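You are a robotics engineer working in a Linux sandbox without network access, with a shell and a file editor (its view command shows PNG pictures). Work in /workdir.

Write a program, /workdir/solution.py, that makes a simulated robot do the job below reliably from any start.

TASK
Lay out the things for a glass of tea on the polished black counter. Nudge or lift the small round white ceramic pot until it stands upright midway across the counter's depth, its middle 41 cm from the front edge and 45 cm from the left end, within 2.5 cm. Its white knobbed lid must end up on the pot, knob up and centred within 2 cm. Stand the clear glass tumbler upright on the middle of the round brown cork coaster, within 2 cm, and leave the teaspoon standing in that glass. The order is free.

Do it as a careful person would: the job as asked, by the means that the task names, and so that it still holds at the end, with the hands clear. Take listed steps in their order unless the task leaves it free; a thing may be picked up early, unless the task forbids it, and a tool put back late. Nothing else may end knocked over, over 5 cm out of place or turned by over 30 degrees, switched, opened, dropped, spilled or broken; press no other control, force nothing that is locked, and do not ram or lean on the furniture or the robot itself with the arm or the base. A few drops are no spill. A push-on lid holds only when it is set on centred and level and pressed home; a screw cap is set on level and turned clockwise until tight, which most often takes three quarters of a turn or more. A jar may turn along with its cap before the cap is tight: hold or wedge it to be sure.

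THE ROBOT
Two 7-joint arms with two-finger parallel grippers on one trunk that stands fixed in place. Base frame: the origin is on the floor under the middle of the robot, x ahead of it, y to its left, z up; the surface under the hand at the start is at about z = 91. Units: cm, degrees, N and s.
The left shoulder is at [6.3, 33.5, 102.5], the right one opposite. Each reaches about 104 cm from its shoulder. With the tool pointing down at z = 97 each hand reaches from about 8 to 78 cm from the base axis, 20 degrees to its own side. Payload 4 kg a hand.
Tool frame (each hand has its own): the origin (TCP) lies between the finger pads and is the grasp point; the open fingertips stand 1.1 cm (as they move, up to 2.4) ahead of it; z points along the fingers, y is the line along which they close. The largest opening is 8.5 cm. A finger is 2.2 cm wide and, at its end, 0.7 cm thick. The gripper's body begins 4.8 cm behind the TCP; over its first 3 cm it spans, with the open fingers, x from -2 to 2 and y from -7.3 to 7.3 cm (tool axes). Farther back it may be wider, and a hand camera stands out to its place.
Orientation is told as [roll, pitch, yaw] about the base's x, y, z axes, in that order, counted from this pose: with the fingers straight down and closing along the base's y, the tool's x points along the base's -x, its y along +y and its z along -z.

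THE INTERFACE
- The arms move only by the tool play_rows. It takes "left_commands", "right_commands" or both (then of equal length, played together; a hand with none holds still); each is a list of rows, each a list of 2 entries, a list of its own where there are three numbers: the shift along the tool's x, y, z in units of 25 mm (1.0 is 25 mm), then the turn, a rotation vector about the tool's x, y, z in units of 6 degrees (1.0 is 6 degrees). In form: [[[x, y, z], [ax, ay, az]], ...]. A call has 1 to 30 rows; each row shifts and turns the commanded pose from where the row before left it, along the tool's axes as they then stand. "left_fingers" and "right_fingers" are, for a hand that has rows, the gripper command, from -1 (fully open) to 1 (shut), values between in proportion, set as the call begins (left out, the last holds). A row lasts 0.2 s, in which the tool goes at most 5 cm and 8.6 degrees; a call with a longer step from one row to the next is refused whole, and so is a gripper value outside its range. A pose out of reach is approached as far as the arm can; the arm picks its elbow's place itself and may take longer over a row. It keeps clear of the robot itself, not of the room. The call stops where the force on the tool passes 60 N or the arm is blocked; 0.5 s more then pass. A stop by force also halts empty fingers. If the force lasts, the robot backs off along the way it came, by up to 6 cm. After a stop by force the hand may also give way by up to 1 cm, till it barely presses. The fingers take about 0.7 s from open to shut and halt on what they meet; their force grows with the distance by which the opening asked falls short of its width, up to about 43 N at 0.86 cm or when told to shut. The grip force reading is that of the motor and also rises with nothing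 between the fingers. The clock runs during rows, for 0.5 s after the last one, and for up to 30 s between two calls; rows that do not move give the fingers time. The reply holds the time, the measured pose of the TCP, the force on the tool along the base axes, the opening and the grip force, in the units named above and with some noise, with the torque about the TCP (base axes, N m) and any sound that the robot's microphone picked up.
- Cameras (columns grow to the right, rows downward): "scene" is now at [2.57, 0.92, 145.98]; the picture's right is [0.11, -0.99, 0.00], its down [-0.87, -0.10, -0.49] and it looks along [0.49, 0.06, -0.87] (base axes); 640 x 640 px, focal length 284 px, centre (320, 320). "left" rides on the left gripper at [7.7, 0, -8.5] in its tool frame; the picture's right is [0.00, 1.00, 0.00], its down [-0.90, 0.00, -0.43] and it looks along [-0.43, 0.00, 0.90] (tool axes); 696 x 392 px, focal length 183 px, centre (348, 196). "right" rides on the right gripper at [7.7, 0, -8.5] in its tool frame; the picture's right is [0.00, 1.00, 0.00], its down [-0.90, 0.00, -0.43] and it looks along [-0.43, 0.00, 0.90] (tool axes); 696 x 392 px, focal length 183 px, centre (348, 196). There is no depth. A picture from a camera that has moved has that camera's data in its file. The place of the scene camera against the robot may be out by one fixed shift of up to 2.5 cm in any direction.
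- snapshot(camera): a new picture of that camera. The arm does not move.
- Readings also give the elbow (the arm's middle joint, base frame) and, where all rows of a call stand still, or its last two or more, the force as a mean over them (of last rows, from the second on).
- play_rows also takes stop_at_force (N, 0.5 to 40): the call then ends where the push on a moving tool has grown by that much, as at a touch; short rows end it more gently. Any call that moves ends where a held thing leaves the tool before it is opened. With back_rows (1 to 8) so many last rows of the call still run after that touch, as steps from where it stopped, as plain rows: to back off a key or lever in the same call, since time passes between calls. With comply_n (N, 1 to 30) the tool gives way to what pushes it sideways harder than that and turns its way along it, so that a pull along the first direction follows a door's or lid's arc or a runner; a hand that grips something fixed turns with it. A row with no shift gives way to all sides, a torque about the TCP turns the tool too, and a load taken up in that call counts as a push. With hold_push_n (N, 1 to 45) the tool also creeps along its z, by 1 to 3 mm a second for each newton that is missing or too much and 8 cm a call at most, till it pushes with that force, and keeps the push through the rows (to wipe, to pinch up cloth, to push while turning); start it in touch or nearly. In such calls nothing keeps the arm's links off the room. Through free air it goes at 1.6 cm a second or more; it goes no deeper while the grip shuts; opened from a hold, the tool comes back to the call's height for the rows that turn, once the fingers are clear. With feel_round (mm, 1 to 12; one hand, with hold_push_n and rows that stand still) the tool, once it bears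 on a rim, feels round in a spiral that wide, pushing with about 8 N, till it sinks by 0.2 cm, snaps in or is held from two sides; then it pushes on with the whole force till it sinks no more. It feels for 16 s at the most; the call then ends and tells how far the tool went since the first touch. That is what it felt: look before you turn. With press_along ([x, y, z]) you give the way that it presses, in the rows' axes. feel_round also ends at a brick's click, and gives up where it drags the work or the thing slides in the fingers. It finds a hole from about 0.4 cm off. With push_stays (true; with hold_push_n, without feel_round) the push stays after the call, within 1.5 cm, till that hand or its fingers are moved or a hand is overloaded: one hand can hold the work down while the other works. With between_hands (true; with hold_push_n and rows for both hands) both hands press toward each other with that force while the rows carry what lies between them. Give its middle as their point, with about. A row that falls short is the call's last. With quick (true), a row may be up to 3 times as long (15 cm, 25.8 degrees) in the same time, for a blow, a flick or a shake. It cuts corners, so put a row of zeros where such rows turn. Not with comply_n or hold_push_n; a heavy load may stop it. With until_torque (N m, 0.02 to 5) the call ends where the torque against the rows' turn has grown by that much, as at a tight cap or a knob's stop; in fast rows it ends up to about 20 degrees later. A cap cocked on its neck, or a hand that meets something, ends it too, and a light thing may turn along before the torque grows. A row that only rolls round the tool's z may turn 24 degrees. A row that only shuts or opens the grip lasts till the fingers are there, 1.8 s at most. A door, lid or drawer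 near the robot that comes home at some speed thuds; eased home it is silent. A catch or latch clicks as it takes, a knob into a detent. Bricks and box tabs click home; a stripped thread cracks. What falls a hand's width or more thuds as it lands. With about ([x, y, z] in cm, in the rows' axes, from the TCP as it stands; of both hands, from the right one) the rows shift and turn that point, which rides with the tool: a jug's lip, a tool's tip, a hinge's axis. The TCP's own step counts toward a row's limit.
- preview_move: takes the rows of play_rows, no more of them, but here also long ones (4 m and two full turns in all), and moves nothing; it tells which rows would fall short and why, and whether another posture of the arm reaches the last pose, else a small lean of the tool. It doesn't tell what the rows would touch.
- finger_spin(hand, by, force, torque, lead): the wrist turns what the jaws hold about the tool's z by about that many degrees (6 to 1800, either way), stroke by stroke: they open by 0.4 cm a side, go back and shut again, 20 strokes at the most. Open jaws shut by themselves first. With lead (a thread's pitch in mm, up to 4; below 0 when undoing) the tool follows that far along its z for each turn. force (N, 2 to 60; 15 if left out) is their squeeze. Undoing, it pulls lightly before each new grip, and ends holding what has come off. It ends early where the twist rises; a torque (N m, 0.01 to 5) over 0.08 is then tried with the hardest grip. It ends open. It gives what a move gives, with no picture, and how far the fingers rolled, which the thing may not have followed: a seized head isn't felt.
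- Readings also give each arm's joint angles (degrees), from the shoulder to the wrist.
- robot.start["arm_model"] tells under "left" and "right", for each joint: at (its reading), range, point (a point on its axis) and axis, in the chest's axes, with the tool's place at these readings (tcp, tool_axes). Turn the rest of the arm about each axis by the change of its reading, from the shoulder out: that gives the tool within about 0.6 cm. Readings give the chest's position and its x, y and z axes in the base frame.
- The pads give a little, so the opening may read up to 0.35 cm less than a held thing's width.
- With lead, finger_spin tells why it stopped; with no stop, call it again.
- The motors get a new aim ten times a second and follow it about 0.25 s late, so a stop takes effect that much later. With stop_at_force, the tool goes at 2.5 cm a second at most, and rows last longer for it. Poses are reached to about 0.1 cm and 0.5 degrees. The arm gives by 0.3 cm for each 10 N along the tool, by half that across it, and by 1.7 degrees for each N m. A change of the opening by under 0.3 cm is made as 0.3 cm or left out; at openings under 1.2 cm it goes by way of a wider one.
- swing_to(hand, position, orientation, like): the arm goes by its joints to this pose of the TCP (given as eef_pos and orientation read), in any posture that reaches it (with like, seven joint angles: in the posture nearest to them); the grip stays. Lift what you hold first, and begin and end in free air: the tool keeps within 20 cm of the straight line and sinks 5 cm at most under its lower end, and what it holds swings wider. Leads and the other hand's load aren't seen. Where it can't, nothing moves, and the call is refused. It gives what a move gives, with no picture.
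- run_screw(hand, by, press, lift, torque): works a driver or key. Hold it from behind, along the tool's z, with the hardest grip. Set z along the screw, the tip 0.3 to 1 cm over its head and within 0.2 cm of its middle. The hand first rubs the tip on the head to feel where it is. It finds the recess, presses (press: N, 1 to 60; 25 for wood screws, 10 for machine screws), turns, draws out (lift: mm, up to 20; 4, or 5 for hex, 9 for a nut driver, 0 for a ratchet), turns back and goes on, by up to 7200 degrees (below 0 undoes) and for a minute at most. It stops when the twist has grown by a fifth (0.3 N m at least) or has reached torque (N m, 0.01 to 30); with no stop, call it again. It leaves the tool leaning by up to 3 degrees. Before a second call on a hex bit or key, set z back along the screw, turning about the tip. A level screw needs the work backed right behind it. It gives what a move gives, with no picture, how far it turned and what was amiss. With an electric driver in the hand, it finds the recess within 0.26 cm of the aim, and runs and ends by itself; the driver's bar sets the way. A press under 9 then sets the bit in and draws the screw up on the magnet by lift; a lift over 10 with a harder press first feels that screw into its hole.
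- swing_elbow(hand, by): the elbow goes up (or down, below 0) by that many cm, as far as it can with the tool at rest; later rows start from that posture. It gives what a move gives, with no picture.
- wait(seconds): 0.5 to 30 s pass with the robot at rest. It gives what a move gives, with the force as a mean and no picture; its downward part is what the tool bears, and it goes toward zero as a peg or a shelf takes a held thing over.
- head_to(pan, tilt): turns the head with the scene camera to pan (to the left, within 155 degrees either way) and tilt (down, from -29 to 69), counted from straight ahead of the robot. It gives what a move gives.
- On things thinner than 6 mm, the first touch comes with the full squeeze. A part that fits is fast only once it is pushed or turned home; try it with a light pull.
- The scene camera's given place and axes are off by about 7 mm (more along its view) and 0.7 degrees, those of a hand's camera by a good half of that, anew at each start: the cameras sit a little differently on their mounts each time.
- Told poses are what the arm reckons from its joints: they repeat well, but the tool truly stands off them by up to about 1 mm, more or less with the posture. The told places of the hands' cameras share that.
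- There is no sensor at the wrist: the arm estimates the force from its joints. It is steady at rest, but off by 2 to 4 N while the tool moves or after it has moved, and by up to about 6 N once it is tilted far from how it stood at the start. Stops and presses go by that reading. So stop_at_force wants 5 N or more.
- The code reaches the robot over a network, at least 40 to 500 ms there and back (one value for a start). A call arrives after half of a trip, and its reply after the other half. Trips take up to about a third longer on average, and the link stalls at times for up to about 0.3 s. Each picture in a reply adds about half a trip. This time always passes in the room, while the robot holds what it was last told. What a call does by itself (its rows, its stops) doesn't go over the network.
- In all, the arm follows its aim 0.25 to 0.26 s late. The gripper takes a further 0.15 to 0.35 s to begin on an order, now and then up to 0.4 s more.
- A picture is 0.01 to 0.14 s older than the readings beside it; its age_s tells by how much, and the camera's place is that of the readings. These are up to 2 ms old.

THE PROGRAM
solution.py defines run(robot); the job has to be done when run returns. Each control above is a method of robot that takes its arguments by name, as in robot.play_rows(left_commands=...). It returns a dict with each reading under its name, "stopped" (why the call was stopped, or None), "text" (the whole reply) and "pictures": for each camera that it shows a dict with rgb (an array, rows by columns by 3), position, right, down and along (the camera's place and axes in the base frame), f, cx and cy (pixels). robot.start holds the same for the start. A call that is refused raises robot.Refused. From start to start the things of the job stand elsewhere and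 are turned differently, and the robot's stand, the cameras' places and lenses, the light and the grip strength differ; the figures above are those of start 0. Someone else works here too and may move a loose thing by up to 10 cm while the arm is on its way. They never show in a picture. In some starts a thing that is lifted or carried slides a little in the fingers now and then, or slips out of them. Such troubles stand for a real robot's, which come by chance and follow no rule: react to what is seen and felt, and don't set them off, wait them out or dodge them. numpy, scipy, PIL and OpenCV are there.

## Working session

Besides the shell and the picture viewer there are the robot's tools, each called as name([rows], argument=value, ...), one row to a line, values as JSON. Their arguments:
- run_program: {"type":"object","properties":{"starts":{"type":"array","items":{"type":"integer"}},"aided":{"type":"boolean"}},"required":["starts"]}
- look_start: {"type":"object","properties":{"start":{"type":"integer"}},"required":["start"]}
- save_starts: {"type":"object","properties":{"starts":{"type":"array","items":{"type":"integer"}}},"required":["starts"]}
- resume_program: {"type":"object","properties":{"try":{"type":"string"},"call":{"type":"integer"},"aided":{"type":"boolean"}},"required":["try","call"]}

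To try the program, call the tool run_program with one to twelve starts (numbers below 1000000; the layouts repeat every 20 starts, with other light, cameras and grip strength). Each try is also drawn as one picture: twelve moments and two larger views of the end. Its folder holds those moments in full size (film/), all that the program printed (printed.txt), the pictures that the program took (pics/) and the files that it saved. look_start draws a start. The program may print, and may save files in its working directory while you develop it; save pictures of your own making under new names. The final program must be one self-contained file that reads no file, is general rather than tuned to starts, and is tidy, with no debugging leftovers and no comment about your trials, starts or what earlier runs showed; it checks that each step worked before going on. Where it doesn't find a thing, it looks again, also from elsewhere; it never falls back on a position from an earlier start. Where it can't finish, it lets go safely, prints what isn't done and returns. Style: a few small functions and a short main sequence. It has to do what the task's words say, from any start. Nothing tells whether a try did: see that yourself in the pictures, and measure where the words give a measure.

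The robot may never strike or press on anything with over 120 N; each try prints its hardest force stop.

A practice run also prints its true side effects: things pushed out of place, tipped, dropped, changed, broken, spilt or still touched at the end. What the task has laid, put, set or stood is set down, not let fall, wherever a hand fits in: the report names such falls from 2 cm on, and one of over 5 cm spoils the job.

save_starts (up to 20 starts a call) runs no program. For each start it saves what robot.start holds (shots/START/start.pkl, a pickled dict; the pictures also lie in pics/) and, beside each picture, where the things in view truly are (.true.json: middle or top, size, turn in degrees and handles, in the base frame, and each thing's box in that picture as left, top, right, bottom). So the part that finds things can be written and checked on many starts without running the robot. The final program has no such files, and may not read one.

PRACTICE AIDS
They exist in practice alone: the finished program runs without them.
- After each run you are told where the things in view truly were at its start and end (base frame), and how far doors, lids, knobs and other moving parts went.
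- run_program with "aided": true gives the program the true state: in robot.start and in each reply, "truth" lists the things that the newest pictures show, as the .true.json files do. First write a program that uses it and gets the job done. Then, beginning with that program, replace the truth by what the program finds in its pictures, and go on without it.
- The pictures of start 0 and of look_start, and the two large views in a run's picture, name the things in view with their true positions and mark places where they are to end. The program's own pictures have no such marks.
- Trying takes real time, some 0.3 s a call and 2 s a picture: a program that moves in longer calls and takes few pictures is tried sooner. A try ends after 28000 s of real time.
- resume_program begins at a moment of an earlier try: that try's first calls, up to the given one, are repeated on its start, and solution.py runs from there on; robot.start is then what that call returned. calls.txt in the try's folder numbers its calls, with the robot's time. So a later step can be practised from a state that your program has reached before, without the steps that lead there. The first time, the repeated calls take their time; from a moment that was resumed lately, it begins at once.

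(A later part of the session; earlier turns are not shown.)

```bash
cd /workdir; cat > /tmp/o.py <<'E'
import pickle,json,numpy as np,cv2,sys
def ortho(p,z=91,x0=15,x1=115,y0=-70,y1=75,s=6):
    xs=np.arange(x1,x0,-1/s); ys=np.arange(y1,y0,-1/s)
    Y,X=np.meshgrid(ys,xs)
    P=np.stack([X,Y,np.full_like(X,z)],-1)-p['position']
    d=P@p['along']; u=p['cx']+p['f']*(P@p['right'])/d; v=p['cy']+p['f']*(P@p['down'])/d
    u[d<=0]=-1
    im=cv2.remap(p['rgb'][:,:,::-1],(u-.5).astype('f'),(v-.5).astype('f'),cv2.INTER_LINEAR)
    im=(255*(im/255.)**.7).astype('u1')
    for x in range(x0+5,x1,10):
        cv2.putText(im,str(x),(0,int((x1-x)*s)),0,.4,(0,255,255)); cv2.line(im,(0,int((x1-x)*s)),(3000,int((x1-x)*s)),(0,120,120),1)
    for y in range(y0,y1,10):
        cv2.putText(im,str(y),(int((y1-y)*s),10),0,.4,(0,255,255)); cv2.line(im,(int((y1-y)*s),0),(int((y1-y)*s),3000),(0,120,120),1)
    return im
ims=[]
for s,c in [(2,'scene'),(2,'left'),(12,'scene'),(12,'left')]:
    d=pickle.load(open(f'shots/{s}/start.pkl','rb'))
    ims.append(ortho(d['pictures'][c]))
cv2.imwrite('pics/o.png',np.vstack([np.hstack(ims[:2]),np.hstack(ims[2:])]))
E
python3 /tmp/o.py
```

```text
(no output)
```

View /workdir/runs/002_start2/pics/000_scene.png

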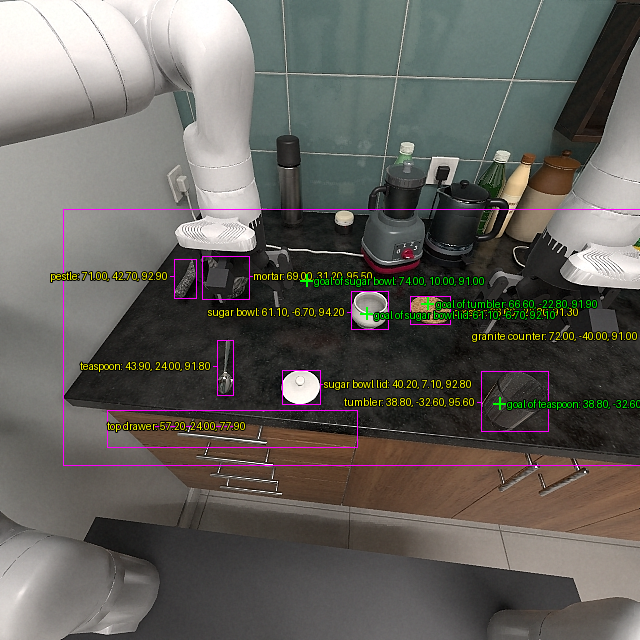

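View /workdir/runs/003_start12/pics/000_left.png

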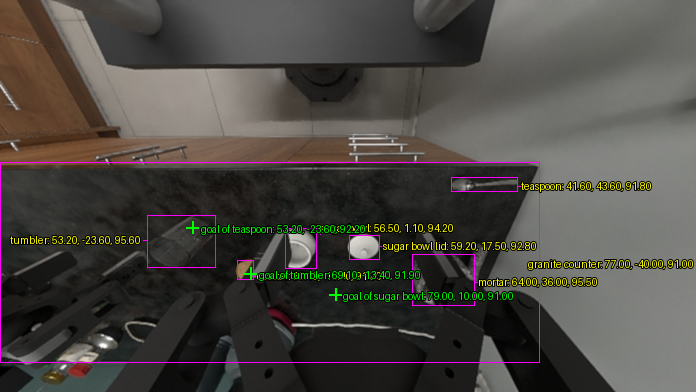

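View /workdir/pics/o.png

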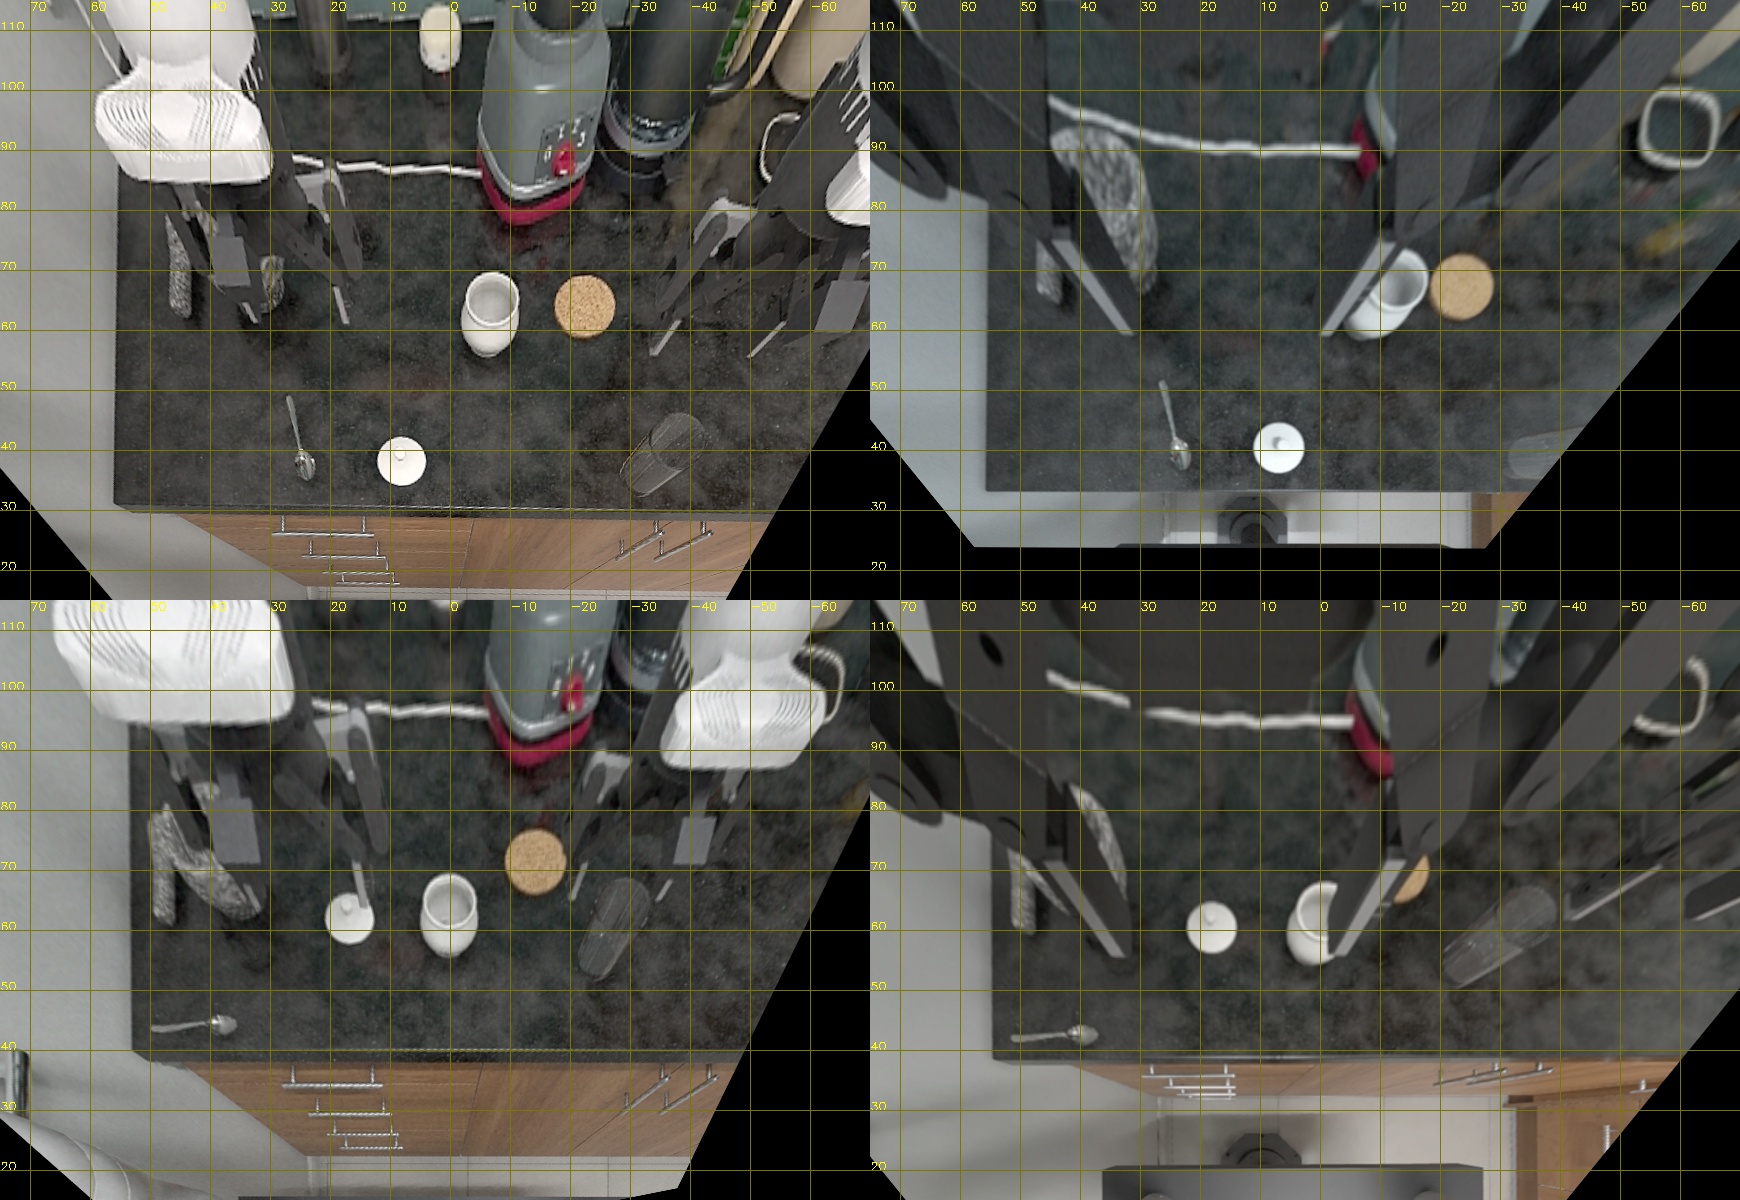

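```bash
mkdir -p /workdir/dev; cd /workdir; cat > dev/base.py <<'E'
import numpy as np, pickle, json
from scipy.spatial.transform import Rotation as Rot
DOWN=np.diag([-1.,1,-1])
class B:
    def __init__(s,robot):
        s.r=robot; s.last=robot.start; s.log=[]; s.truth={}
        s.note(robot.start)
    def note(s,rep):
        s.last=rep
        for t in rep.get('truth',[]) or []:
            if isinstance(t,dict) and 'name' in t: s.truth[t['name']]=t
        return rep
    def pose(s,h):
        return np.array(s.last[h+'_eef_pos']), Rot.from_euler('xyz',s.last[h+'_orientation'],degrees=True).as_matrix()@DOWN
    def rows(s,h,p1,R1,step=4.5,turn=8):
        p,R=s.pose(h); rv=Rot.from_matrix(R.T@R1).as_rotvec()
        n=max(1,int(np.ceil(max(np.linalg.norm(p1-p)/step,np.degrees(np.linalg.norm(rv))/turn))))
        out=[]
        for i in range(n):
            Ri=R@Rot.from_rotvec(rv*i/n).as_matrix()
            out.append([(Ri.T@(p1-p)/n/2.5).tolist(),(np.degrees(rv)/n/6).tolist()])
        return out
    def go(s,h,p1,R1=None,step=4.5,fingers=None,**k):
        if R1 is None:R1=s.pose(h)[1]
        rows=s.rows(h,np.array(p1,float),R1,step)
        if fingers is not None:k[h+'_fingers']=fingers
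        for i in range(0,len(rows),30):
            s.note(s.r.play_rows(**{h+'_commands':rows[i:i+30]},**k))
            if s.last['stopped']: print('STOP',s.last['stopped']);break
        print(h,'->',np.round(p1,1),'got',s.last[h+'_eef_pos'],s.last[h+'_orientation'],'q',s.last[h+'_joint angles'],'el',s.last[h+'_elbow'],'F',s.last[h+'_ft_force'],'o',s.last[h+'_opening'],'t',s.last['clock'],list(s.last.get('pictures',{})))
        return s.last
    def grip(s,h,v,n=5):
        s.note(s.r.play_rows(**{h+'_commands':[[[0,0,0],[0,0,0]]]*n,h+'_fingers':v}))
        print('grip',v,s.last[h+'_opening'],s.last[h+'_finger_force'],s.last[h+'_ft_force'],s.last['stopped'])
    def snap(s,cam,tag=''):
        rep=s.note(s.r.snapshot(camera=cam))
        s.log.append(dict(tag=tag,cam=cam,pic=rep['pictures'][cam],truth=dict(s.truth),rep={k:v for k,v in rep.items() if k!='pictures'}))
    def save(s):
        pickle.dump(s.log,open('log.pkl','wb'))
def ori(yaw=0,tilt=0,az=0):
    a=np.radians(az)
    return Rot.from_rotvec(np.radians(tilt)*np.array([np.sin(a),-np.cos(a),0])).as_matrix()@Rot.from_euler('z',yaw,degrees=True).as_matrix()@DOWN
E
cat dev/base.py > solution.py; cat >> solution.py <<'E'
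def run(robot):
    b=B(robot)
    print(type(robot.start['truth']), str(robot.start['truth'])[:300])
    T=lambda n:np.array(b.truth[n]['centre'])
    rep=robot.preview_move(left_commands=b.rows('left',np.array([85,10,97.]),ori(),step=15))
    print({k:v for k,v in rep.items() if k!='pictures'})
    rep=robot.preview_move(left_commands=b.rows('left',np.array([55,10,97.]),ori(),step=15))
    print({k:v for k,v in rep.items() if k!='pictures'})
    b.go('left',[40,25,115],ori())
    print(b.last['text'])
    for h,n,zs in [('left','sugar bowl lid',[108,100]),('left','teaspoon',[106,97]),('right','sugar bowl',[110,102]),('right','tumbler',[112,104]),('right','coaster',[105])]:
        c=T(n)
        if h=='right' and n=='sugar bowl': b.go('left',[40,25,115],ori())
        b.go(h,[c[0],c[1],115],ori())
        for z in zs:
            b.go(h,[c[0],c[1],z],ori()); b.snap(h,n)
        b.go(h,[c[0],c[1],112],ori())
    # low side views
    for h,n in [('right','tumbler'),('right','sugar bowl'),('left','sugar bowl lid'),('left','teaspoon')]:
        c=T(n)
        if h=='left': b.go('right',[40,-30,115],ori())
        b.go(h,[c[0]-3,c[1],112],ori(0,20))
        b.go(h,[c[0]-3,c[1],c[2]+8],ori(0,45)); b.snap(h,n+' side')
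        b.go(h,[c[0]-3,c[1],112],ori(0,20))
    b.go('left',[40,25,115],ori())
    for v in [-.5,0,.5,.8,1,-1]:
        b.grip('left',v); b.snap('left','grip%s'%v)
    b.snap('scene')
    b.save()
E
```

```text
(no output)
```

run_program(starts=[0], aided=true)

```text
start 0: the program crashed; ended at 4 s after 6 calls; force stops 0; side effects: none; picture: runs/004_start0/film.png
truly, at the start (base frame, cm): sugar bowl middle [40.5, -11.3, 94.2], turned 10.0 degrees; granite counter top [62.0, -35.0, 91.0], turned -90.0 degrees; sugar bowl lid middle [36.2, 23.8, 92.8], turned -19.0 degrees; tumbler middle [31.6, -33.2, 95.6], turned 14.0 degrees; coaster middle [55.2, -36.4, 91.3], turned -159.0 degrees; teaspoon middle [31.5, 0.7, 91.8], turned -5.0 degrees; glass top [31.6, -33.2, 92.2], turned 14.0 degrees; mortar middle [59.0, 27.7, 95.5], turned -90.0 degrees; grinder jar lid middle [77.9, -8.3, 117.2], turned 115.0 degrees; grinder jar middle [76.9, -6.1, 110.9], turned 115.0 degrees; grinder dial middle [70.2, -11.9, 98.2], turned to 0.0 degrees (shut 0.0, open 144.0); mixer grinder middle [77.9, -8.3, 98.8], turned -65.0 degrees
truly, at the end (base frame, cm): sugar bowl middle [40.5, -11.3, 94.2], turned 10.0 degrees; granite counter top [62.0, -35.0, 91.0], turned -90.0 degrees; sugar bowl lid middle [36.2, 23.8, 92.8], turned -19.0 degrees; tumbler middle [31.6, -33.2, 95.6], turned 14.0 degrees; coaster middle [55.2, -36.4, 91.3], turned -159.0 degrees; teaspoon middle [31.5, 0.7, 91.8], turned -5.0 degrees; glass top [31.6, -33.2, 92.2], turned 14.0 degrees; mortar middle [59.0, 27.7, 95.5], turned -90.0 degrees; top drawer middle [47.2, 29.0, 77.9], slid to 0.0 (shut 0.0, open 47.5); pestle middle [61.0, 39.2, 92.9], turned -2.0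 degrees
truly, parts that move: grinder dial turns from 0 (shut) to 144 (open) degrees: 0 at the start, 0 to 0 on the way, 0 at the end; top drawer slides from 0 (shut) to 475 (open) mm: 0 at the start, 0 to 0 on the way, 0 at the end
15.0, 'tilt': 0, 'foot_top_z': [105.0, 116.8], 'handles': [[74.4, -0.7, 110.9]]}, {'name': 'grinder dial', 'centre': [70.2, -11.9, 98.2], 'handles': [[69.5, -12.2, 98.2]], 'moves': 'turns', 'axis': [0.91, 0.42, 0.0], 'pivot': [70.8, -11.6, 98.2], 'now': 0.0, 'shut_open': [0.0, 144.0]}, {'name': 'mixer grinder', 'centre': [77.9, -8.3, 98.8], 'size': [15.9, 15.9, 15.6], 'yaw': -65.0, 'tilt': 0, 'foot_top_z': [91.0, 106.6]}]}
left -> [ 40  25 115] got [40.01, 24.99, 115.04] [-0.1, 0.0, 0.0] q [7.2, 5.0, -6.5, 82.1, 0.5, 92.8, 166.4] el [9.69, 33.11, 144.4] F [0.7, -1.6, -1.6] o 8.53 t 2.5 []
clock: 2.5
left_eef_pos: [40.01, 24.99, 115.04]
left_orientation: [-0.1, 0.0, 0.0]
left_ft_force: [0.7, -1.6, -1.6]
left_ft_torque: [0.08, 0.1, -0.05]
left_opening: 8.53
left_finger_force: 0.0
left_joint angles: [7.2, 5.0, -6.5, 82.1, 0.5, 92.8, 166.4]
left_elbow: [9.69, 33.11, 144.4]
right_eef_pos: [34.99, -29.9, 122.54]
right_orientation: [0.0, 0.1, 0.0]
right_ft_force: [0.3, 0.5, -0.5]
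right_ft_torque: [-0.06, 0.06, -0.03]
right_opening: 8.53
right_finger_force: 0.1
right_joint angles: [106.0, -20.5, 67.0, 76.2, 20.1, 110.9, 147.0]
right_elbow: [10.81, -46.41, 142.12]
left joints allow a turn about the tool's z of: [10.0, -340.0]
chest position: [0.01, -0.01, 102.49]
chest axes: [[1.0, 0.0, 0.0], [0.0, 1.0, 0.0], [0.0, 0.0, 1.0]]
head pan, tilt: [6.4, 60.6]
left -> [ 36.2  23.8 115. ] got [36.19, 23.8, 115.0] [0.0, -0.2, 0.0] q [8.7, 0.3, -8.1, 87.2, 0.1, 92.4, 163.2] el [6.2, 33.48, 144.6] F [2.4, 1.6, 0.7] o 8.53 t 3.2 []
left -> [ 36.2  23.8 108. ] got [36.24, 23.79, 107.91] [0.0, 0.3, 0.0] q [8.6, 1.4, -8.3, 99.0, 0.2, 79.9, 163.1] el [7.01, 33.39, 144.5] F [-0.4, 1.6, 1.3] o 8.53 t 4.2 []
Traceback (most recent call last):
  File "solution.py", line 58, in run
    b.go(h,[c[0],c[1],z],ori()); b.snap(h,n)
    ~~~~^^^^^^^^^^^^^^^^^^^^^^^
  File "solution.py", line 25, in go
    rows=s.rows(h,np.array(p1,float),R1,step)
  File "solution.py", line 16, in rows
    p,R=s.pose(h); rv=Rot.from_matrix(R.T@R1).as_rotvec()
        ~~~~~~^^^
  File "solution.py", line 14, in pose
    return np.array(s.last[h+'_eef_pos']), Rot.from_euler('xyz',s.last[h+'_orientation'],degrees=True).as_matrix()@DOWN
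                    ~~~~~~^^^^^^^^^^^^^^
KeyError: 'left_eef_pos'
```

```bash
cd /workdir; head -c 2500 runs/004_start0/printed.txt | sed -n 2,3p | cut -c1-900; grep -o "'text': '[^']*'" runs/004_start0/printed.txt; sed -i "s/        s.last=rep$/        s.last={**s.last,**rep}/; s/^        for t in rep.get('truth',\[\]) or \[\]:/        for t in (rep.get('truth') or {}).get('things',[]) if isinstance(rep.get('truth'),dict) else rep.get('truth') or []:/" dev/base.py solution.py; sed -i "s/print({k:v for k,v in rep.items() if k!='pictures'})/print({k:v for k,v in rep.items() if k not in ('pictures','truth')})/" solution.py
```

```text
{'stopped': None, 'text': 'left hand would fall short: row 2, 3 (row 2: joint 4, 6 at its end (1 is at the shoulder); short by 7.6 cm and 0.0 degrees; no clear posture reaches the last pose from here)', 'left hand would fall short': 'row 2, 3 (row 2: joint 4, 6 at its end (1 is at the shoulder); short by 7.6 cm and 0.0 degrees; no clear posture reaches the last pose from here)', 'truth': [{'name': 'sugar bowl', 'centre': [40.5, -11.3, 94.2], 'size': [8.9, 8.9, 6.5], 'yaw': 10.0, 'tilt': 0, 'foot_top_z': [91.0, 97.5]}, {'name': 'granite counter', 'top': [62.0, -35.0, 91.0], 'size': [180.0, 74.0], 'yaw': -90.0}, {'name': 'sugar bowl lid', 'centre': [36.2, 23.8, 92.8], 'size': [7.8, 7.8, 3.6], 'yaw': -19.0, 'tilt': 0, 'foot_top_z': [91.0, 94.6], 'handles': [[36.2, 23.8, 94.2]]}, {'name': 'tumbler', 'centre': [31.6, -33.2, 95.6], 'size': [8.0, 7.8, 9.2], 'yaw': 14.0, 'tilt': 0, 'foot_top_z':
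{'stopped': None, 'text': 'every row is in reach', 'every row is in reach': '', 'truth': [{'name': 'sug
'text': 'left hand would fall short: row 2, 3 (row 2: joint 4, 6 at its end (1 is at the shoulder); short by 7.6 cm and 0.0 degrees; no clear posture reaches the last pose from here)'
'text': 'every row is in reach'
```

run_program(starts=[0], aided=true)

```text
start 0: the program ran to its end; ended at 71 s after 64 calls; force stops 0; side effects: none; picture: runs/005_start0/film.png
truly, at the start (base frame, cm): sugar bowl middle [40.5, -11.3, 94.2], turned 10.0 degrees; granite counter top [62.0, -35.0, 91.0], turned -90.0 degrees; sugar bowl lid middle [36.2, 23.8, 92.8], turned -19.0 degrees; tumbler middle [31.6, -33.2, 95.6], turned 14.0 degrees; coaster middle [55.2, -36.4, 91.3], turned -159.0 degrees; teaspoon middle [31.5, 0.7, 91.8], turned -5.0 degrees; glass top [31.6, -33.2, 92.2], turned 14.0 degrees; mortar middle [59.0, 27.7, 95.5], turned -90.0 degrees; grinder jar lid middle [77.9, -8.3, 117.2], turned 115.0 degrees; grinder jar middle [76.9, -6.1, 110.9], turned 115.0 degrees; grinder dial middle [70.2, -11.9, 98.2], turned to 0.0 degrees (shut 0.0, open 144.0); mixer grinder middle [77.9, -8.3, 98.8], turned -65.0 degrees
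truly, at the end (base frame, cm): sugar bowl middle [40.5, -11.3, 94.2], turned 10.0 degrees; granite counter top [62.0, -35.0, 91.0], turned -90.0 degrees; sugar bowl lid middle [31.0, 22.1, 92.8], turned -21.0 degrees; tumbler middle [31.6, -33.2, 95.6], turned 14.0 degrees; coaster middle [55.2, -36.4, 91.3], turned -159.0 degrees; teaspoon middle [31.5, 0.7, 91.8], turned -5.0 degrees; glass top [31.6, -33.2, 92.2], turned 14.0 degrees; mortar middle [59.0, 27.7, 95.5], turned -90.0 degrees; pestle middle [61.0, 39.2, 92.9], turned -2.0 degrees; top drawer middle [47.2, 29.0, 77.9], slid to 0.0 (shut 0.0, open 47.5); grinder dial middle [70.2, -11.9, 98.2], turned to 0.0 degrees (shut 0.0, open 144.0); kettle switch middle [74.3, -29.8, 94.8], turned to 0.0 degrees (shut 0.0, open 14.0); grinder jar lid middle [77.9, -8.3, 117.2], turned 115.0 degrees; kettle lid middle [83.5, -26.5, 110.5], turned to -0.0 degrees (shut 0.0, open 82.0); grinder jar middle [76.9, -6.1, 110.9], turned 115.0 degrees
truly, parts that move: grinder dial turns from 0 (shut) to 144 (open) degrees: 0 at the start, 0 to 0 on the way, 0 at the end; top drawer slides from 0 (shut) to 475 (open) mm: 0 at the start, 0 to 0 on the way, 0 at the end; second drawer slides from 0 (shut) to 475 (open) mm: 0 at the start, 0 to 0 on the way, 0 at the end; kettle switch turns from 0 (shut) to 14 (open) degrees: 0 at the start, 0 to 0 on the way, 0 at the end; kettle lid turns from 0 (shut) to 82 (open) degrees: -0 at the start, -0 to -0 on the way, -0 at the end
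 q [72.0, -37.9, 24.0, 115.7, 29.7, 86.1, 131.0] el [-1.31, -57.48, 135.91] F [-0.1, -2.7, -1.8] o 8.53 t 34.3 []
right -> [ 37.5 -11.3 112. ] got [37.67, -11.37, 111.94] [0.0, -20.1, -0.1] q [77.8, -2.6, 30.8, 98.7, 16.9, 70.4, 129.2] el [6.29, -34.69, 144.49] F [-0.4, -2.6, -1.1] o 8.53 t 36.2 []
right -> [ 37.5 -11.3 102.2] got [37.48, -11.3, 102.19] [-0.2, -45.1, 0.0] q [81.0, -0.5, 15.0, 131.1, 61.8, 47.4, 70.7] el [6.5, -33.29, 144.59] F [0.0, -0.5, 0.6] o 8.53 t 37.9 []
right -> [ 37.5 -11.3 112. ] got [37.47, -11.3, 112.08] [0.2, -20.1, 0.1] q [87.6, -3.5, 39.5, 98.9, 17.9, 70.7, 128.2] el [6.58, -35.2, 144.49] F [-0.3, -0.7, -2.7] o 8.53 t 39.6 []
right -> [ 40 -30 115] got [39.97, -30.0, 115.0] [-0.3, -0.1, -0.3] q [12.0, 3.5, 7.5, 83.9, -0.1, 92.6, 175.2] el [8.71, -33.01, 144.5] F [-0.3, -0.6, -1.0] o 8.53 t 43.0 []
left -> [ 28.   22.1 112. ] got [27.97, 22.14, 112.09] [0.0, -20.0, 0.2] q [11.3, -23.3, -16.7, 112.0, 2.8, 72.6, 151.6] el [-10.4, 36.9, 141.11] F [3.8, -0.1, 2.1] o 8.53 t 44.9 []
left -> [ 28.   22.1 100.8] got [28.01, 22.1, 101.33] [0.0, -43.7, 0.0] q [1.1, -37.4, -37.5, 144.9, 8.6, 30.8, 134.5] el [-19.9, 34.11, 135.7] F [1.0, -0.2, 1.1] o 8.53 t 46.5 []
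left -> [ 28.   22.1 112. ] got [28.0, 22.1, 112.01] [-0.1, -20.0, -0.4] q [10.7, -23.5, -16.8, 112.3, 2.3, 72.3, 152.9] el [-10.52, 36.69, 140.99] F [0.0, -1.5, 1.0] o 8.53 t 47.9 []
right -> [ 40 -30 115] got [40.03, -30.04, 114.97] [0.1, 0.3, -0.3] q [11.8, 3.8, 7.9, 83.5, -0.6, 93.0, 175.7] el [8.92, -32.9, 144.52] F [-1.3, -2.1, -0.7] o 8.53 t 48.7 []
left -> [ 28.5   0.7 112. ] got [28.55, 0.86, 111.94] [0.1, -20.0, 0.2] q [20.8, 9.3, -56.8, 90.7, 27.7, 80.7, 99.1] el [12.2, 31.5, 144.1] F [1.8, 0.1, 0.9] o 8.53 t 51.1 []
left -> [28.5  0.7 99.8] got [28.54, 0.68, 99.88] [0.2, -45.0, 0.1] q [59.7, 16.9, -35.5, 119.2, 60.6, 69.2, 50.5] el [12.51, 23.1, 142.81] F [2.0, -0.2, 0.7] o 8.53 t 52.6 []
left -> [ 28.5   0.7 112. ] got [28.5, 0.62, 111.97] [-0.3, -20.0, -0.2] q [19.8, 9.5, -58.2, 90.7, 27.9, 80.4, 99.1] el [12.29, 31.61, 144.1] F [0.6, 1.7, 1.3] o 8.53 t 55.0 []
left -> [ 40  25 115] got [39.9, 24.98, 115.05] [0.1, -0.2, -0.1] q [-16.6, 6.5, -34.1, 81.7, 3.8, 92.8, 162.9] el [10.11, 34.91, 144.29] F [0.3, 1.2, -0.3] o 8.53 t 57.8 []
grip -0.5 6.45 0.0 [0.6, 1.2, -0.3] None
grip 0 4.24 0.0 [0.6, 1.2, -0.3] None
grip 0.5 2.12 0.0 [0.7, 1.1, -0.3] None
grip 0.8 0.88 0.0 [0.7, 1.1, -0.3] None
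grip 1 0.0 34.2 [0.7, 1.2, -0.3] None
grip -1 8.53 0.1 [0.5, 1.1, -0.2] None
```

```bash
cd /workdir; ls runs/005_start0 runs/005_start0/pics | head -30; cat > dev/sheet.py <<'E'
import pickle,sys,numpy as np,cv2
L=pickle.load(open(sys.argv[1],'rb')); idx=[int(i) for i in sys.argv[2:]]
ims=[]
for i in idx:
    im=L[i]['pic']['rgb'][:,:,::-1].copy()
    if im.shape[0]!=392: im=cv2.resize(im,(696,392))
    cv2.putText(im,f"{i} {L[i]['tag']}",(5,385),0,.6,(0,0,255),2); ims.append(im)
if len(ims)%2: ims.append(ims[0]*0)
cv2.imwrite('/workdir/pics/sheet.png',np.vstack([np.hstack(ims[i:i+2]) for i in range(0,len(ims),2)]))
E
python3 dev/sheet.py runs/005_start0/log.pkl 0 1 2 3 4 5 6 7; sed -n 30,60p runs/005_start0/printed.txt | cut -c1-200
```

```text
runs/005_start0:
calls.txt
film
film.png
log.pkl
pics
printed.txt
solution.py

runs/005_start0/pics:
000_left.json
000_left.png
000_right.json
000_right.png
000_scene.json
000_scene.png
006_left.json
006_left.png
009_left.json
009_left.png
013_left.json
013_left.png
016_left.json
016_left.png
022_right.json
022_right.png
024_right.json
024_right.png
029_right.json
029_right.png
left -> [ 31.5   0.7 115. ] got [31.57, 0.89, 114.98] [0.1, -0.1, 0.0] q [33.8, 15.1, -24.8, 71.3, 6.4, 95.0, 122.6] el [15.2, 27.5, 143.19] F [-0.3, 0.2, -0.5] o 8.53 t 9.3 []
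left -> [ 31.5   0.7 106. ] got [31.42, 0.67, 106.02] [-0.1, 0.1, 0.0] q [34.7, 15.8, -22.5, 86.7, 5.9, 78.8, 122.4] el [15.49, 27.09, 142.99] F [0.3, -0.4, 0.5] o 8.53 t 10.3 []
left -> [31.5  0.7 97. ] got [31.51, 0.71, 96.98] [-0.1, 0.1, 0.0] q [34.8, 20.1, -22.4, 98.4, 8.3, 63.1, 120.2] el [18.02, 25.28, 142.12] F [0.3, 1.6, 0.6] o 8.53 t 11.6 []
left -> [ 31.5   0.7 112. ] got [31.5, 0.69, 112.08] [-0.1, 0.0, 0.0] q [33.8, 15.0, -24.3, 76.8, 6.0, 89.5, 122.6] el [15.09, 27.59, 143.21] F [0.3, 2.3, -0.3] o 8.53 t 13.2 []
left -> [ 40  25 115] got [40.02, 24.81, 114.92] [0.2, 0.1, 0.0] q [4.0, 5.4, -10.7, 82.0, 1.2, 92.8, 165.4] el [9.9, 33.3, 144.4] F [1.8, 1.5, 0.7] o 8.53 t 15.7 []
right -> [ 40.5 -11.3 115. ] got [40.5, -11.22, 114.96] [-0.4, 0.3, 0.0] q [163.3, -26.1, 102.1, 73.8, 25.8, 99.8, 124.5] el [23.62, -36.9, 140.5] F [0.5, -2.9, 1.0] o 8.53 t 17.3 []
right -> [ 40.5 -11.3 110. ] got [40.44, -11.33, 110.04] [0.3, -0.3, 0.1] q [159.6, -26.4, 101.5, 83.8, 26.0, 90.0, 123.5] el [23.49, -38.09, 140.39] F [0.9, -1.4, 0.5] o 8.53 t 18.3 []
right -> [ 40.5 -11.3 102. ] got [40.49, -11.27, 101.95] [0.1, 0.2, 0.1] q [161.0, -30.2, 105.1, 95.2, 29.6, 78.0, 119.7] el [26.0, -38.41, 139.11] F [-1.4, -2.9, -1.5] o 8.53 t 19.3 []
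right -> [ 40.5 -11.3 112. ] got [40.51, -11.34, 112.05] [0.0, -0.2, 0.1] q [160.9, -25.9, 102.1, 80.0, 25.5, 93.7, 124.4] el [23.19, -37.59, 140.6] F [0.3, -2.7, -1.8] o 8.53 t 20.6 []
right -> [ 31.6 -33.2 115. ] got [31.46, -33.13, 114.97] [0.4, -0.3, -0.3] q [95.9, -31.3, 52.4, 96.3, 24.9, 102.4, 137.7] el [9.0, -54.21, 138.68] F [1.3, -0.4, -1.2] o 8.53 t 22.5 []
right -> [ 31.6 -33.2 112. ] got [31.64, -33.21, 112.01] [-0.4, 0.4, 0.2] q [96.9, -32.0, 54.9, 101.2, 26.0, 98.3, 137.4] el [9.4, -54.6, 138.41] F [-0.7, -2.2, 0.1] o 8.53 t 23.2 []
right -> [ 31.6 -33.2 104. ] got [31.54, -33.22, 104.01] [0.0, 0.1, 0.1] q [98.0, -34.5, 60.3, 114.7, 29.5, 84.9, 134.6] el [10.12, -55.99, 137.51] F [0.5, -1.8, 0.0] o 8.53 t 24.3 []
right -> [ 31.6 -33.2 112. ] got [31.67, -33.19, 112.0] [-0.1, -0.2, -0.3] q [95.9, -32.0, 54.2, 101.5, 25.9, 97.6, 137.1] el [8.99, -54.69, 138.41] F [-0.1, -1.4, -1.4] o 8.53 t 25.4 []
right -> [ 55.2 -36.4 115. ] got [55.15, -36.43, 114.97] [0.2, 0.1, 0.0] q [142.6, -42.5, 95.3, 55.4, 46.1, 111.7, 155.5] el [28.99, -48.98, 133.89] F [-1.8, -1.5, -2.1] o 8.53 t 27.2 []
right -> [ 55.2 -36.4 105. ] got [55.25, -36.39, 105.1] [0.1, -0.1, 0.0] q [136.4, -46.6, 95.8, 74.1, 46.7, 96.6, 149.0] el [28.7, -52.82, 131.91] F [0.7, 0.1, -1.0] o 8.53 t 28.3 []
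right -> [ 55.2 -36.4 112. ] got [55.14, -36.37, 112.02] [0.1, -0.2, 0.0] q [139.8, -43.5, 94.5, 62.3, 45.8, 106.6, 153.0] el [28.5, -50.52, 133.5] F [0.4, -1.9, -2.7] o 8.53 t 29.6 []
right -> [ 28.6 -33.2 112. ] got [28.64, -33.33, 111.94] [-0.2, -19.8, -0.1] q [78.2, -39.3, 24.9, 115.8, 32.1, 89.1, 125.7] el [1.21, -59.01, 135.18] F [-0.1, -2.3, -1.0] o 8.53 t 31.6 []
right -> [ 28.6 -33.2 103.6] got [28.58, -33.21, 104.26] [-0.3, -43.1, 0.2] q [62.2, -46.6, 4.6, 144.9, 44.6, 63.5, 107.5] el [-7.69, -60.3, 131.41] F [0.8, -0.9, -0.7] o 8.53 t 33.0 []
right -> [ 28.6 -33.2 112. ] got [28.57, -33.1, 112.07] [0.2, -20.0, 0.5] q [72.0, -37.9, 24.0, 115.7, 29.7, 86.1, 131.0] el [-1.31, -57.48, 135.91] F [-0.1, -2.7, -1.8] o 8.53 t 34.3 []
right -> [ 37.5 -11.3 112. ] got [37.67, -11.37, 111.94] [0.0, -20.1, -0.1] q [77.8, -2.6, 30.8, 98.7, 16.9, 70.4, 129.2] el [6.29, -34.69, 144.49] F [-0.4, -2.6, -1.1] o 8.53 t 36.2 []
right -> [ 37.5 -11.3 102.2] got [37.48, -11.3, 102.19] [-0.2, -45.1, 0.0] q [81.0, -0.5, 15.0, 131.1, 61.8, 47.4, 70.7] el [6.5, -33.29, 144.59] F [0.0, -0.5, 0.6] o 8.53 t 37.9 []
right -> [ 37.5 -11.3 112. ] got [37.47, -11.3, 112.08] [0.2, -20.1, 0.1] q [87.6, -3.5, 39.5, 98.9, 17.9, 70.7, 128.2] el [6.58, -35.2, 144.49] F [-0.3, -0.7, -2.7] o 8.53 t 39.6 []
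right -> [ 40 -30 115] got [39.97, -30.0, 115.0] [-0.3, -0.1, -0.3] q [12.0, 3.5, 7.5, 83.9, -0.1, 92.6, 175.2] el [8.71, -33.01, 144.5] F [-0.3, -0.6, -1.0] o 8.53 t 43.0 []
left -> [ 28.   22.1 112. ] got [27.97, 22.14, 112.09] [0.0, -20.0, 0.2] q [11.3, -23.3, -16.7, 112.0, 2.8, 72.6, 151.6] el [-10.4, 36.9, 141.11] F [3.8, -0.1, 2.1] o 8.53 t 44.9 []
left -> [ 28.   22.1 100.8] got [28.01, 22.1, 101.33] [0.0, -43.7, 0.0] q [1.1, -37.4, -37.5, 144.9, 8.6, 30.8, 134.5] el [-19.9, 34.11, 135.7] F [1.0, -0.2, 1.1] o 8.53 t 46.5 []
left -> [ 28.   22.1 112. ] got [28.0, 22.1, 112.01] [-0.1, -20.0, -0.4] q [10.7, -23.5, -16.8, 112.3, 2.3, 72.3, 152.9] el [-10.52, 36.69, 140.99] F [0.0, -1.5, 1.0] o 8.53 t 47.9 []
right -> [ 40 -30 115] got [40.03, -30.04, 114.97] [0.1, 0.3, -0.3] q [11.8, 3.8, 7.9, 83.5, -0.6, 93.0, 175.7] el [8.92, -32.9, 144.52] F [-1.3, -2.1, -0.7] o 8.53 t 48.7 []
left -> [ 28.5   0.7 112. ] got [28.55, 0.86, 111.94] [0.1, -20.0, 0.2] q [20.8, 9.3, -56.8, 90.7, 27.7, 80.7, 99.1] el [12.2, 31.5, 144.1] F [1.8, 0.1, 0.9] o 8.53 t 51.1 []
left -> [28.5  0.7 99.8] got [28.54, 0.68, 99.88] [0.2, -45.0, 0.1] q [59.7, 16.9, -35.5, 119.2, 60.6, 69.2, 50.5] el [12.51, 23.1, 142.81] F [2.0, -0.2, 0.7] o 8.53 t 52.6 []
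left -> [ 28.5   0.7 112. ] got [28.5, 0.62, 111.97] [-0.3, -20.0, -0.2] q [19.8, 9.5, -58.2, 90.7, 27.9, 80.4, 99.1] el [12.29, 31.61, 144.1] F [0.6, 1.7, 1.3] o 8.53 t 55.0 []
left -> [ 40  25 115] got [39.9, 24.98, 115.05] [0.1, -0.2, -0.1] q [-16.6, 6.5, -34.1, 81.7, 3.8, 92.8, 162.9] el [10.11, 34.91, 144.29] F [0.3, 1.2, -0.3] o 8.53 t 57.8 []
```

View /workdir/pics/sheet.png

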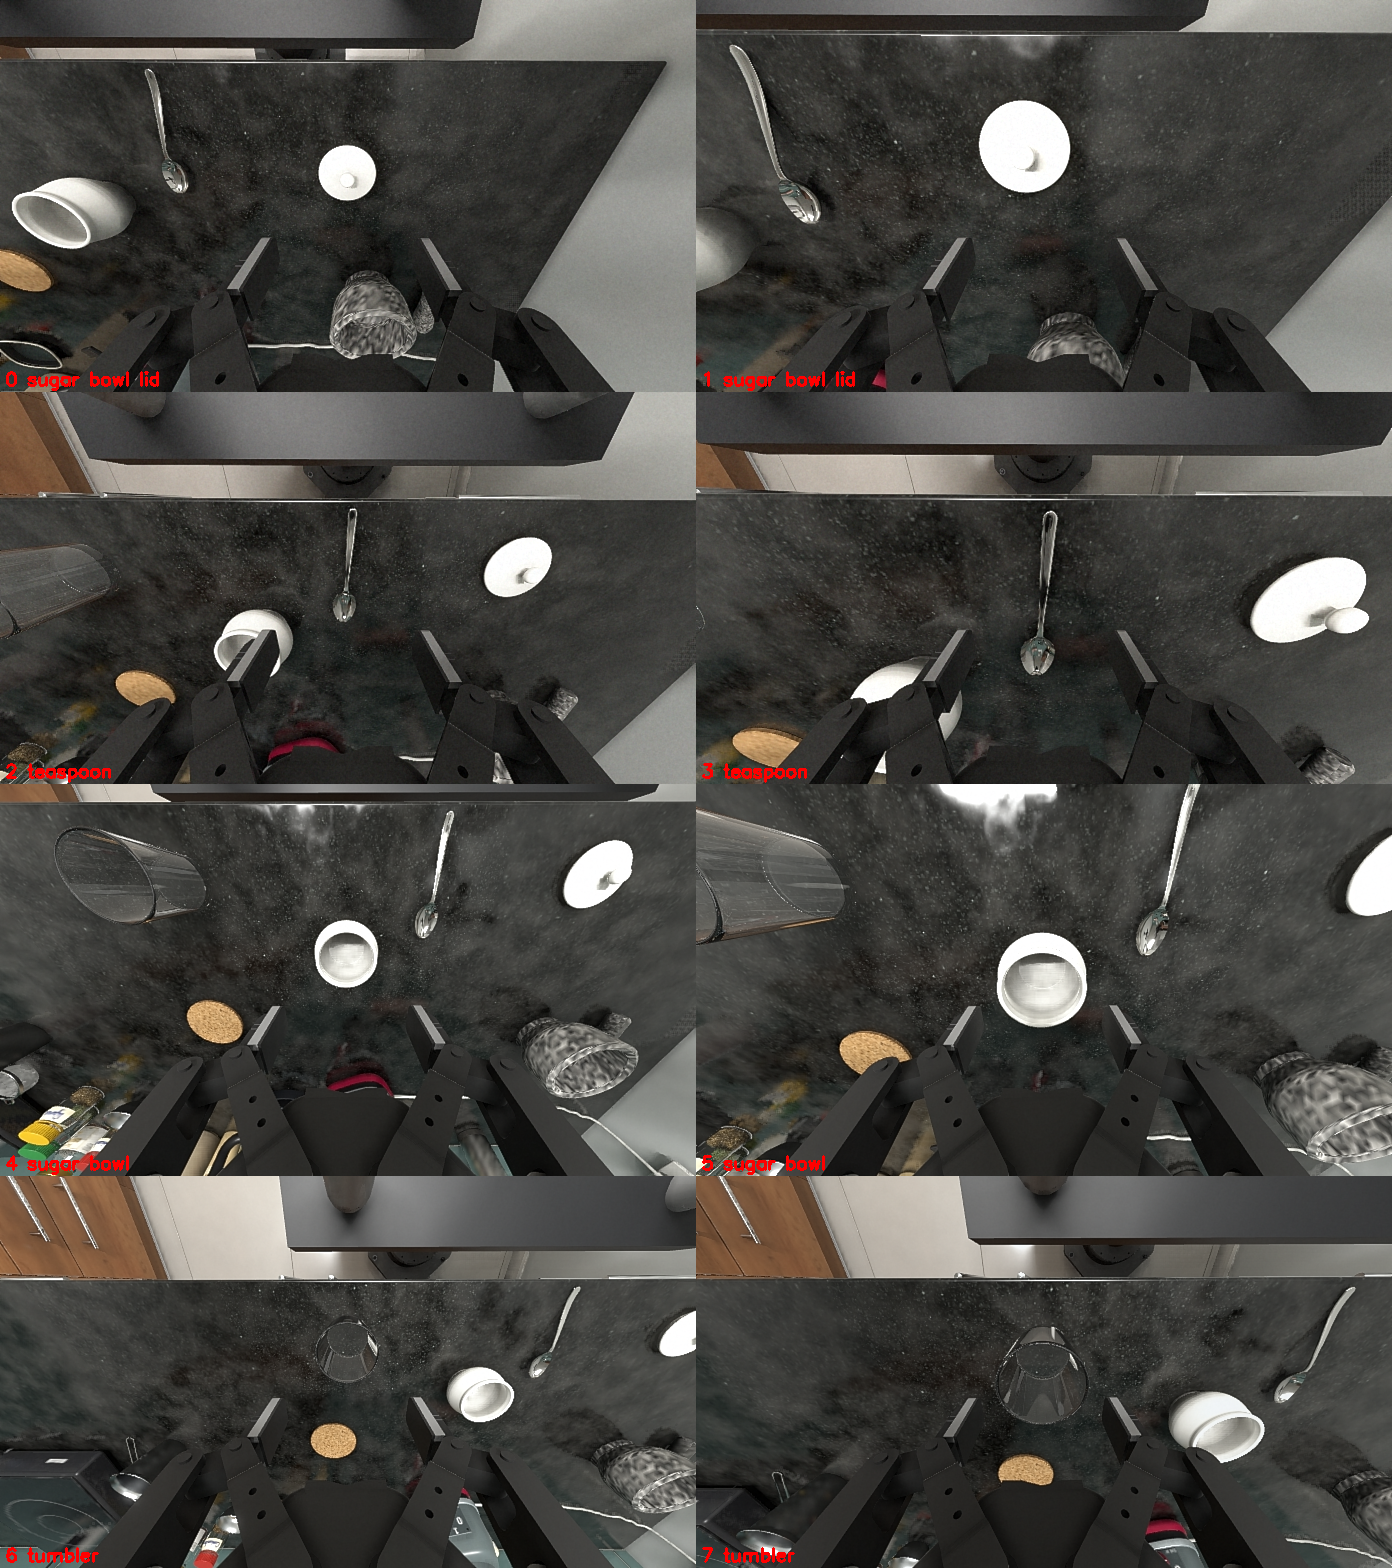

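```bash
cd /workdir; python3 dev/sheet.py runs/005_start0/log.pkl 9 10 11 12 14 16 17 13
```

```text
(no output)
```

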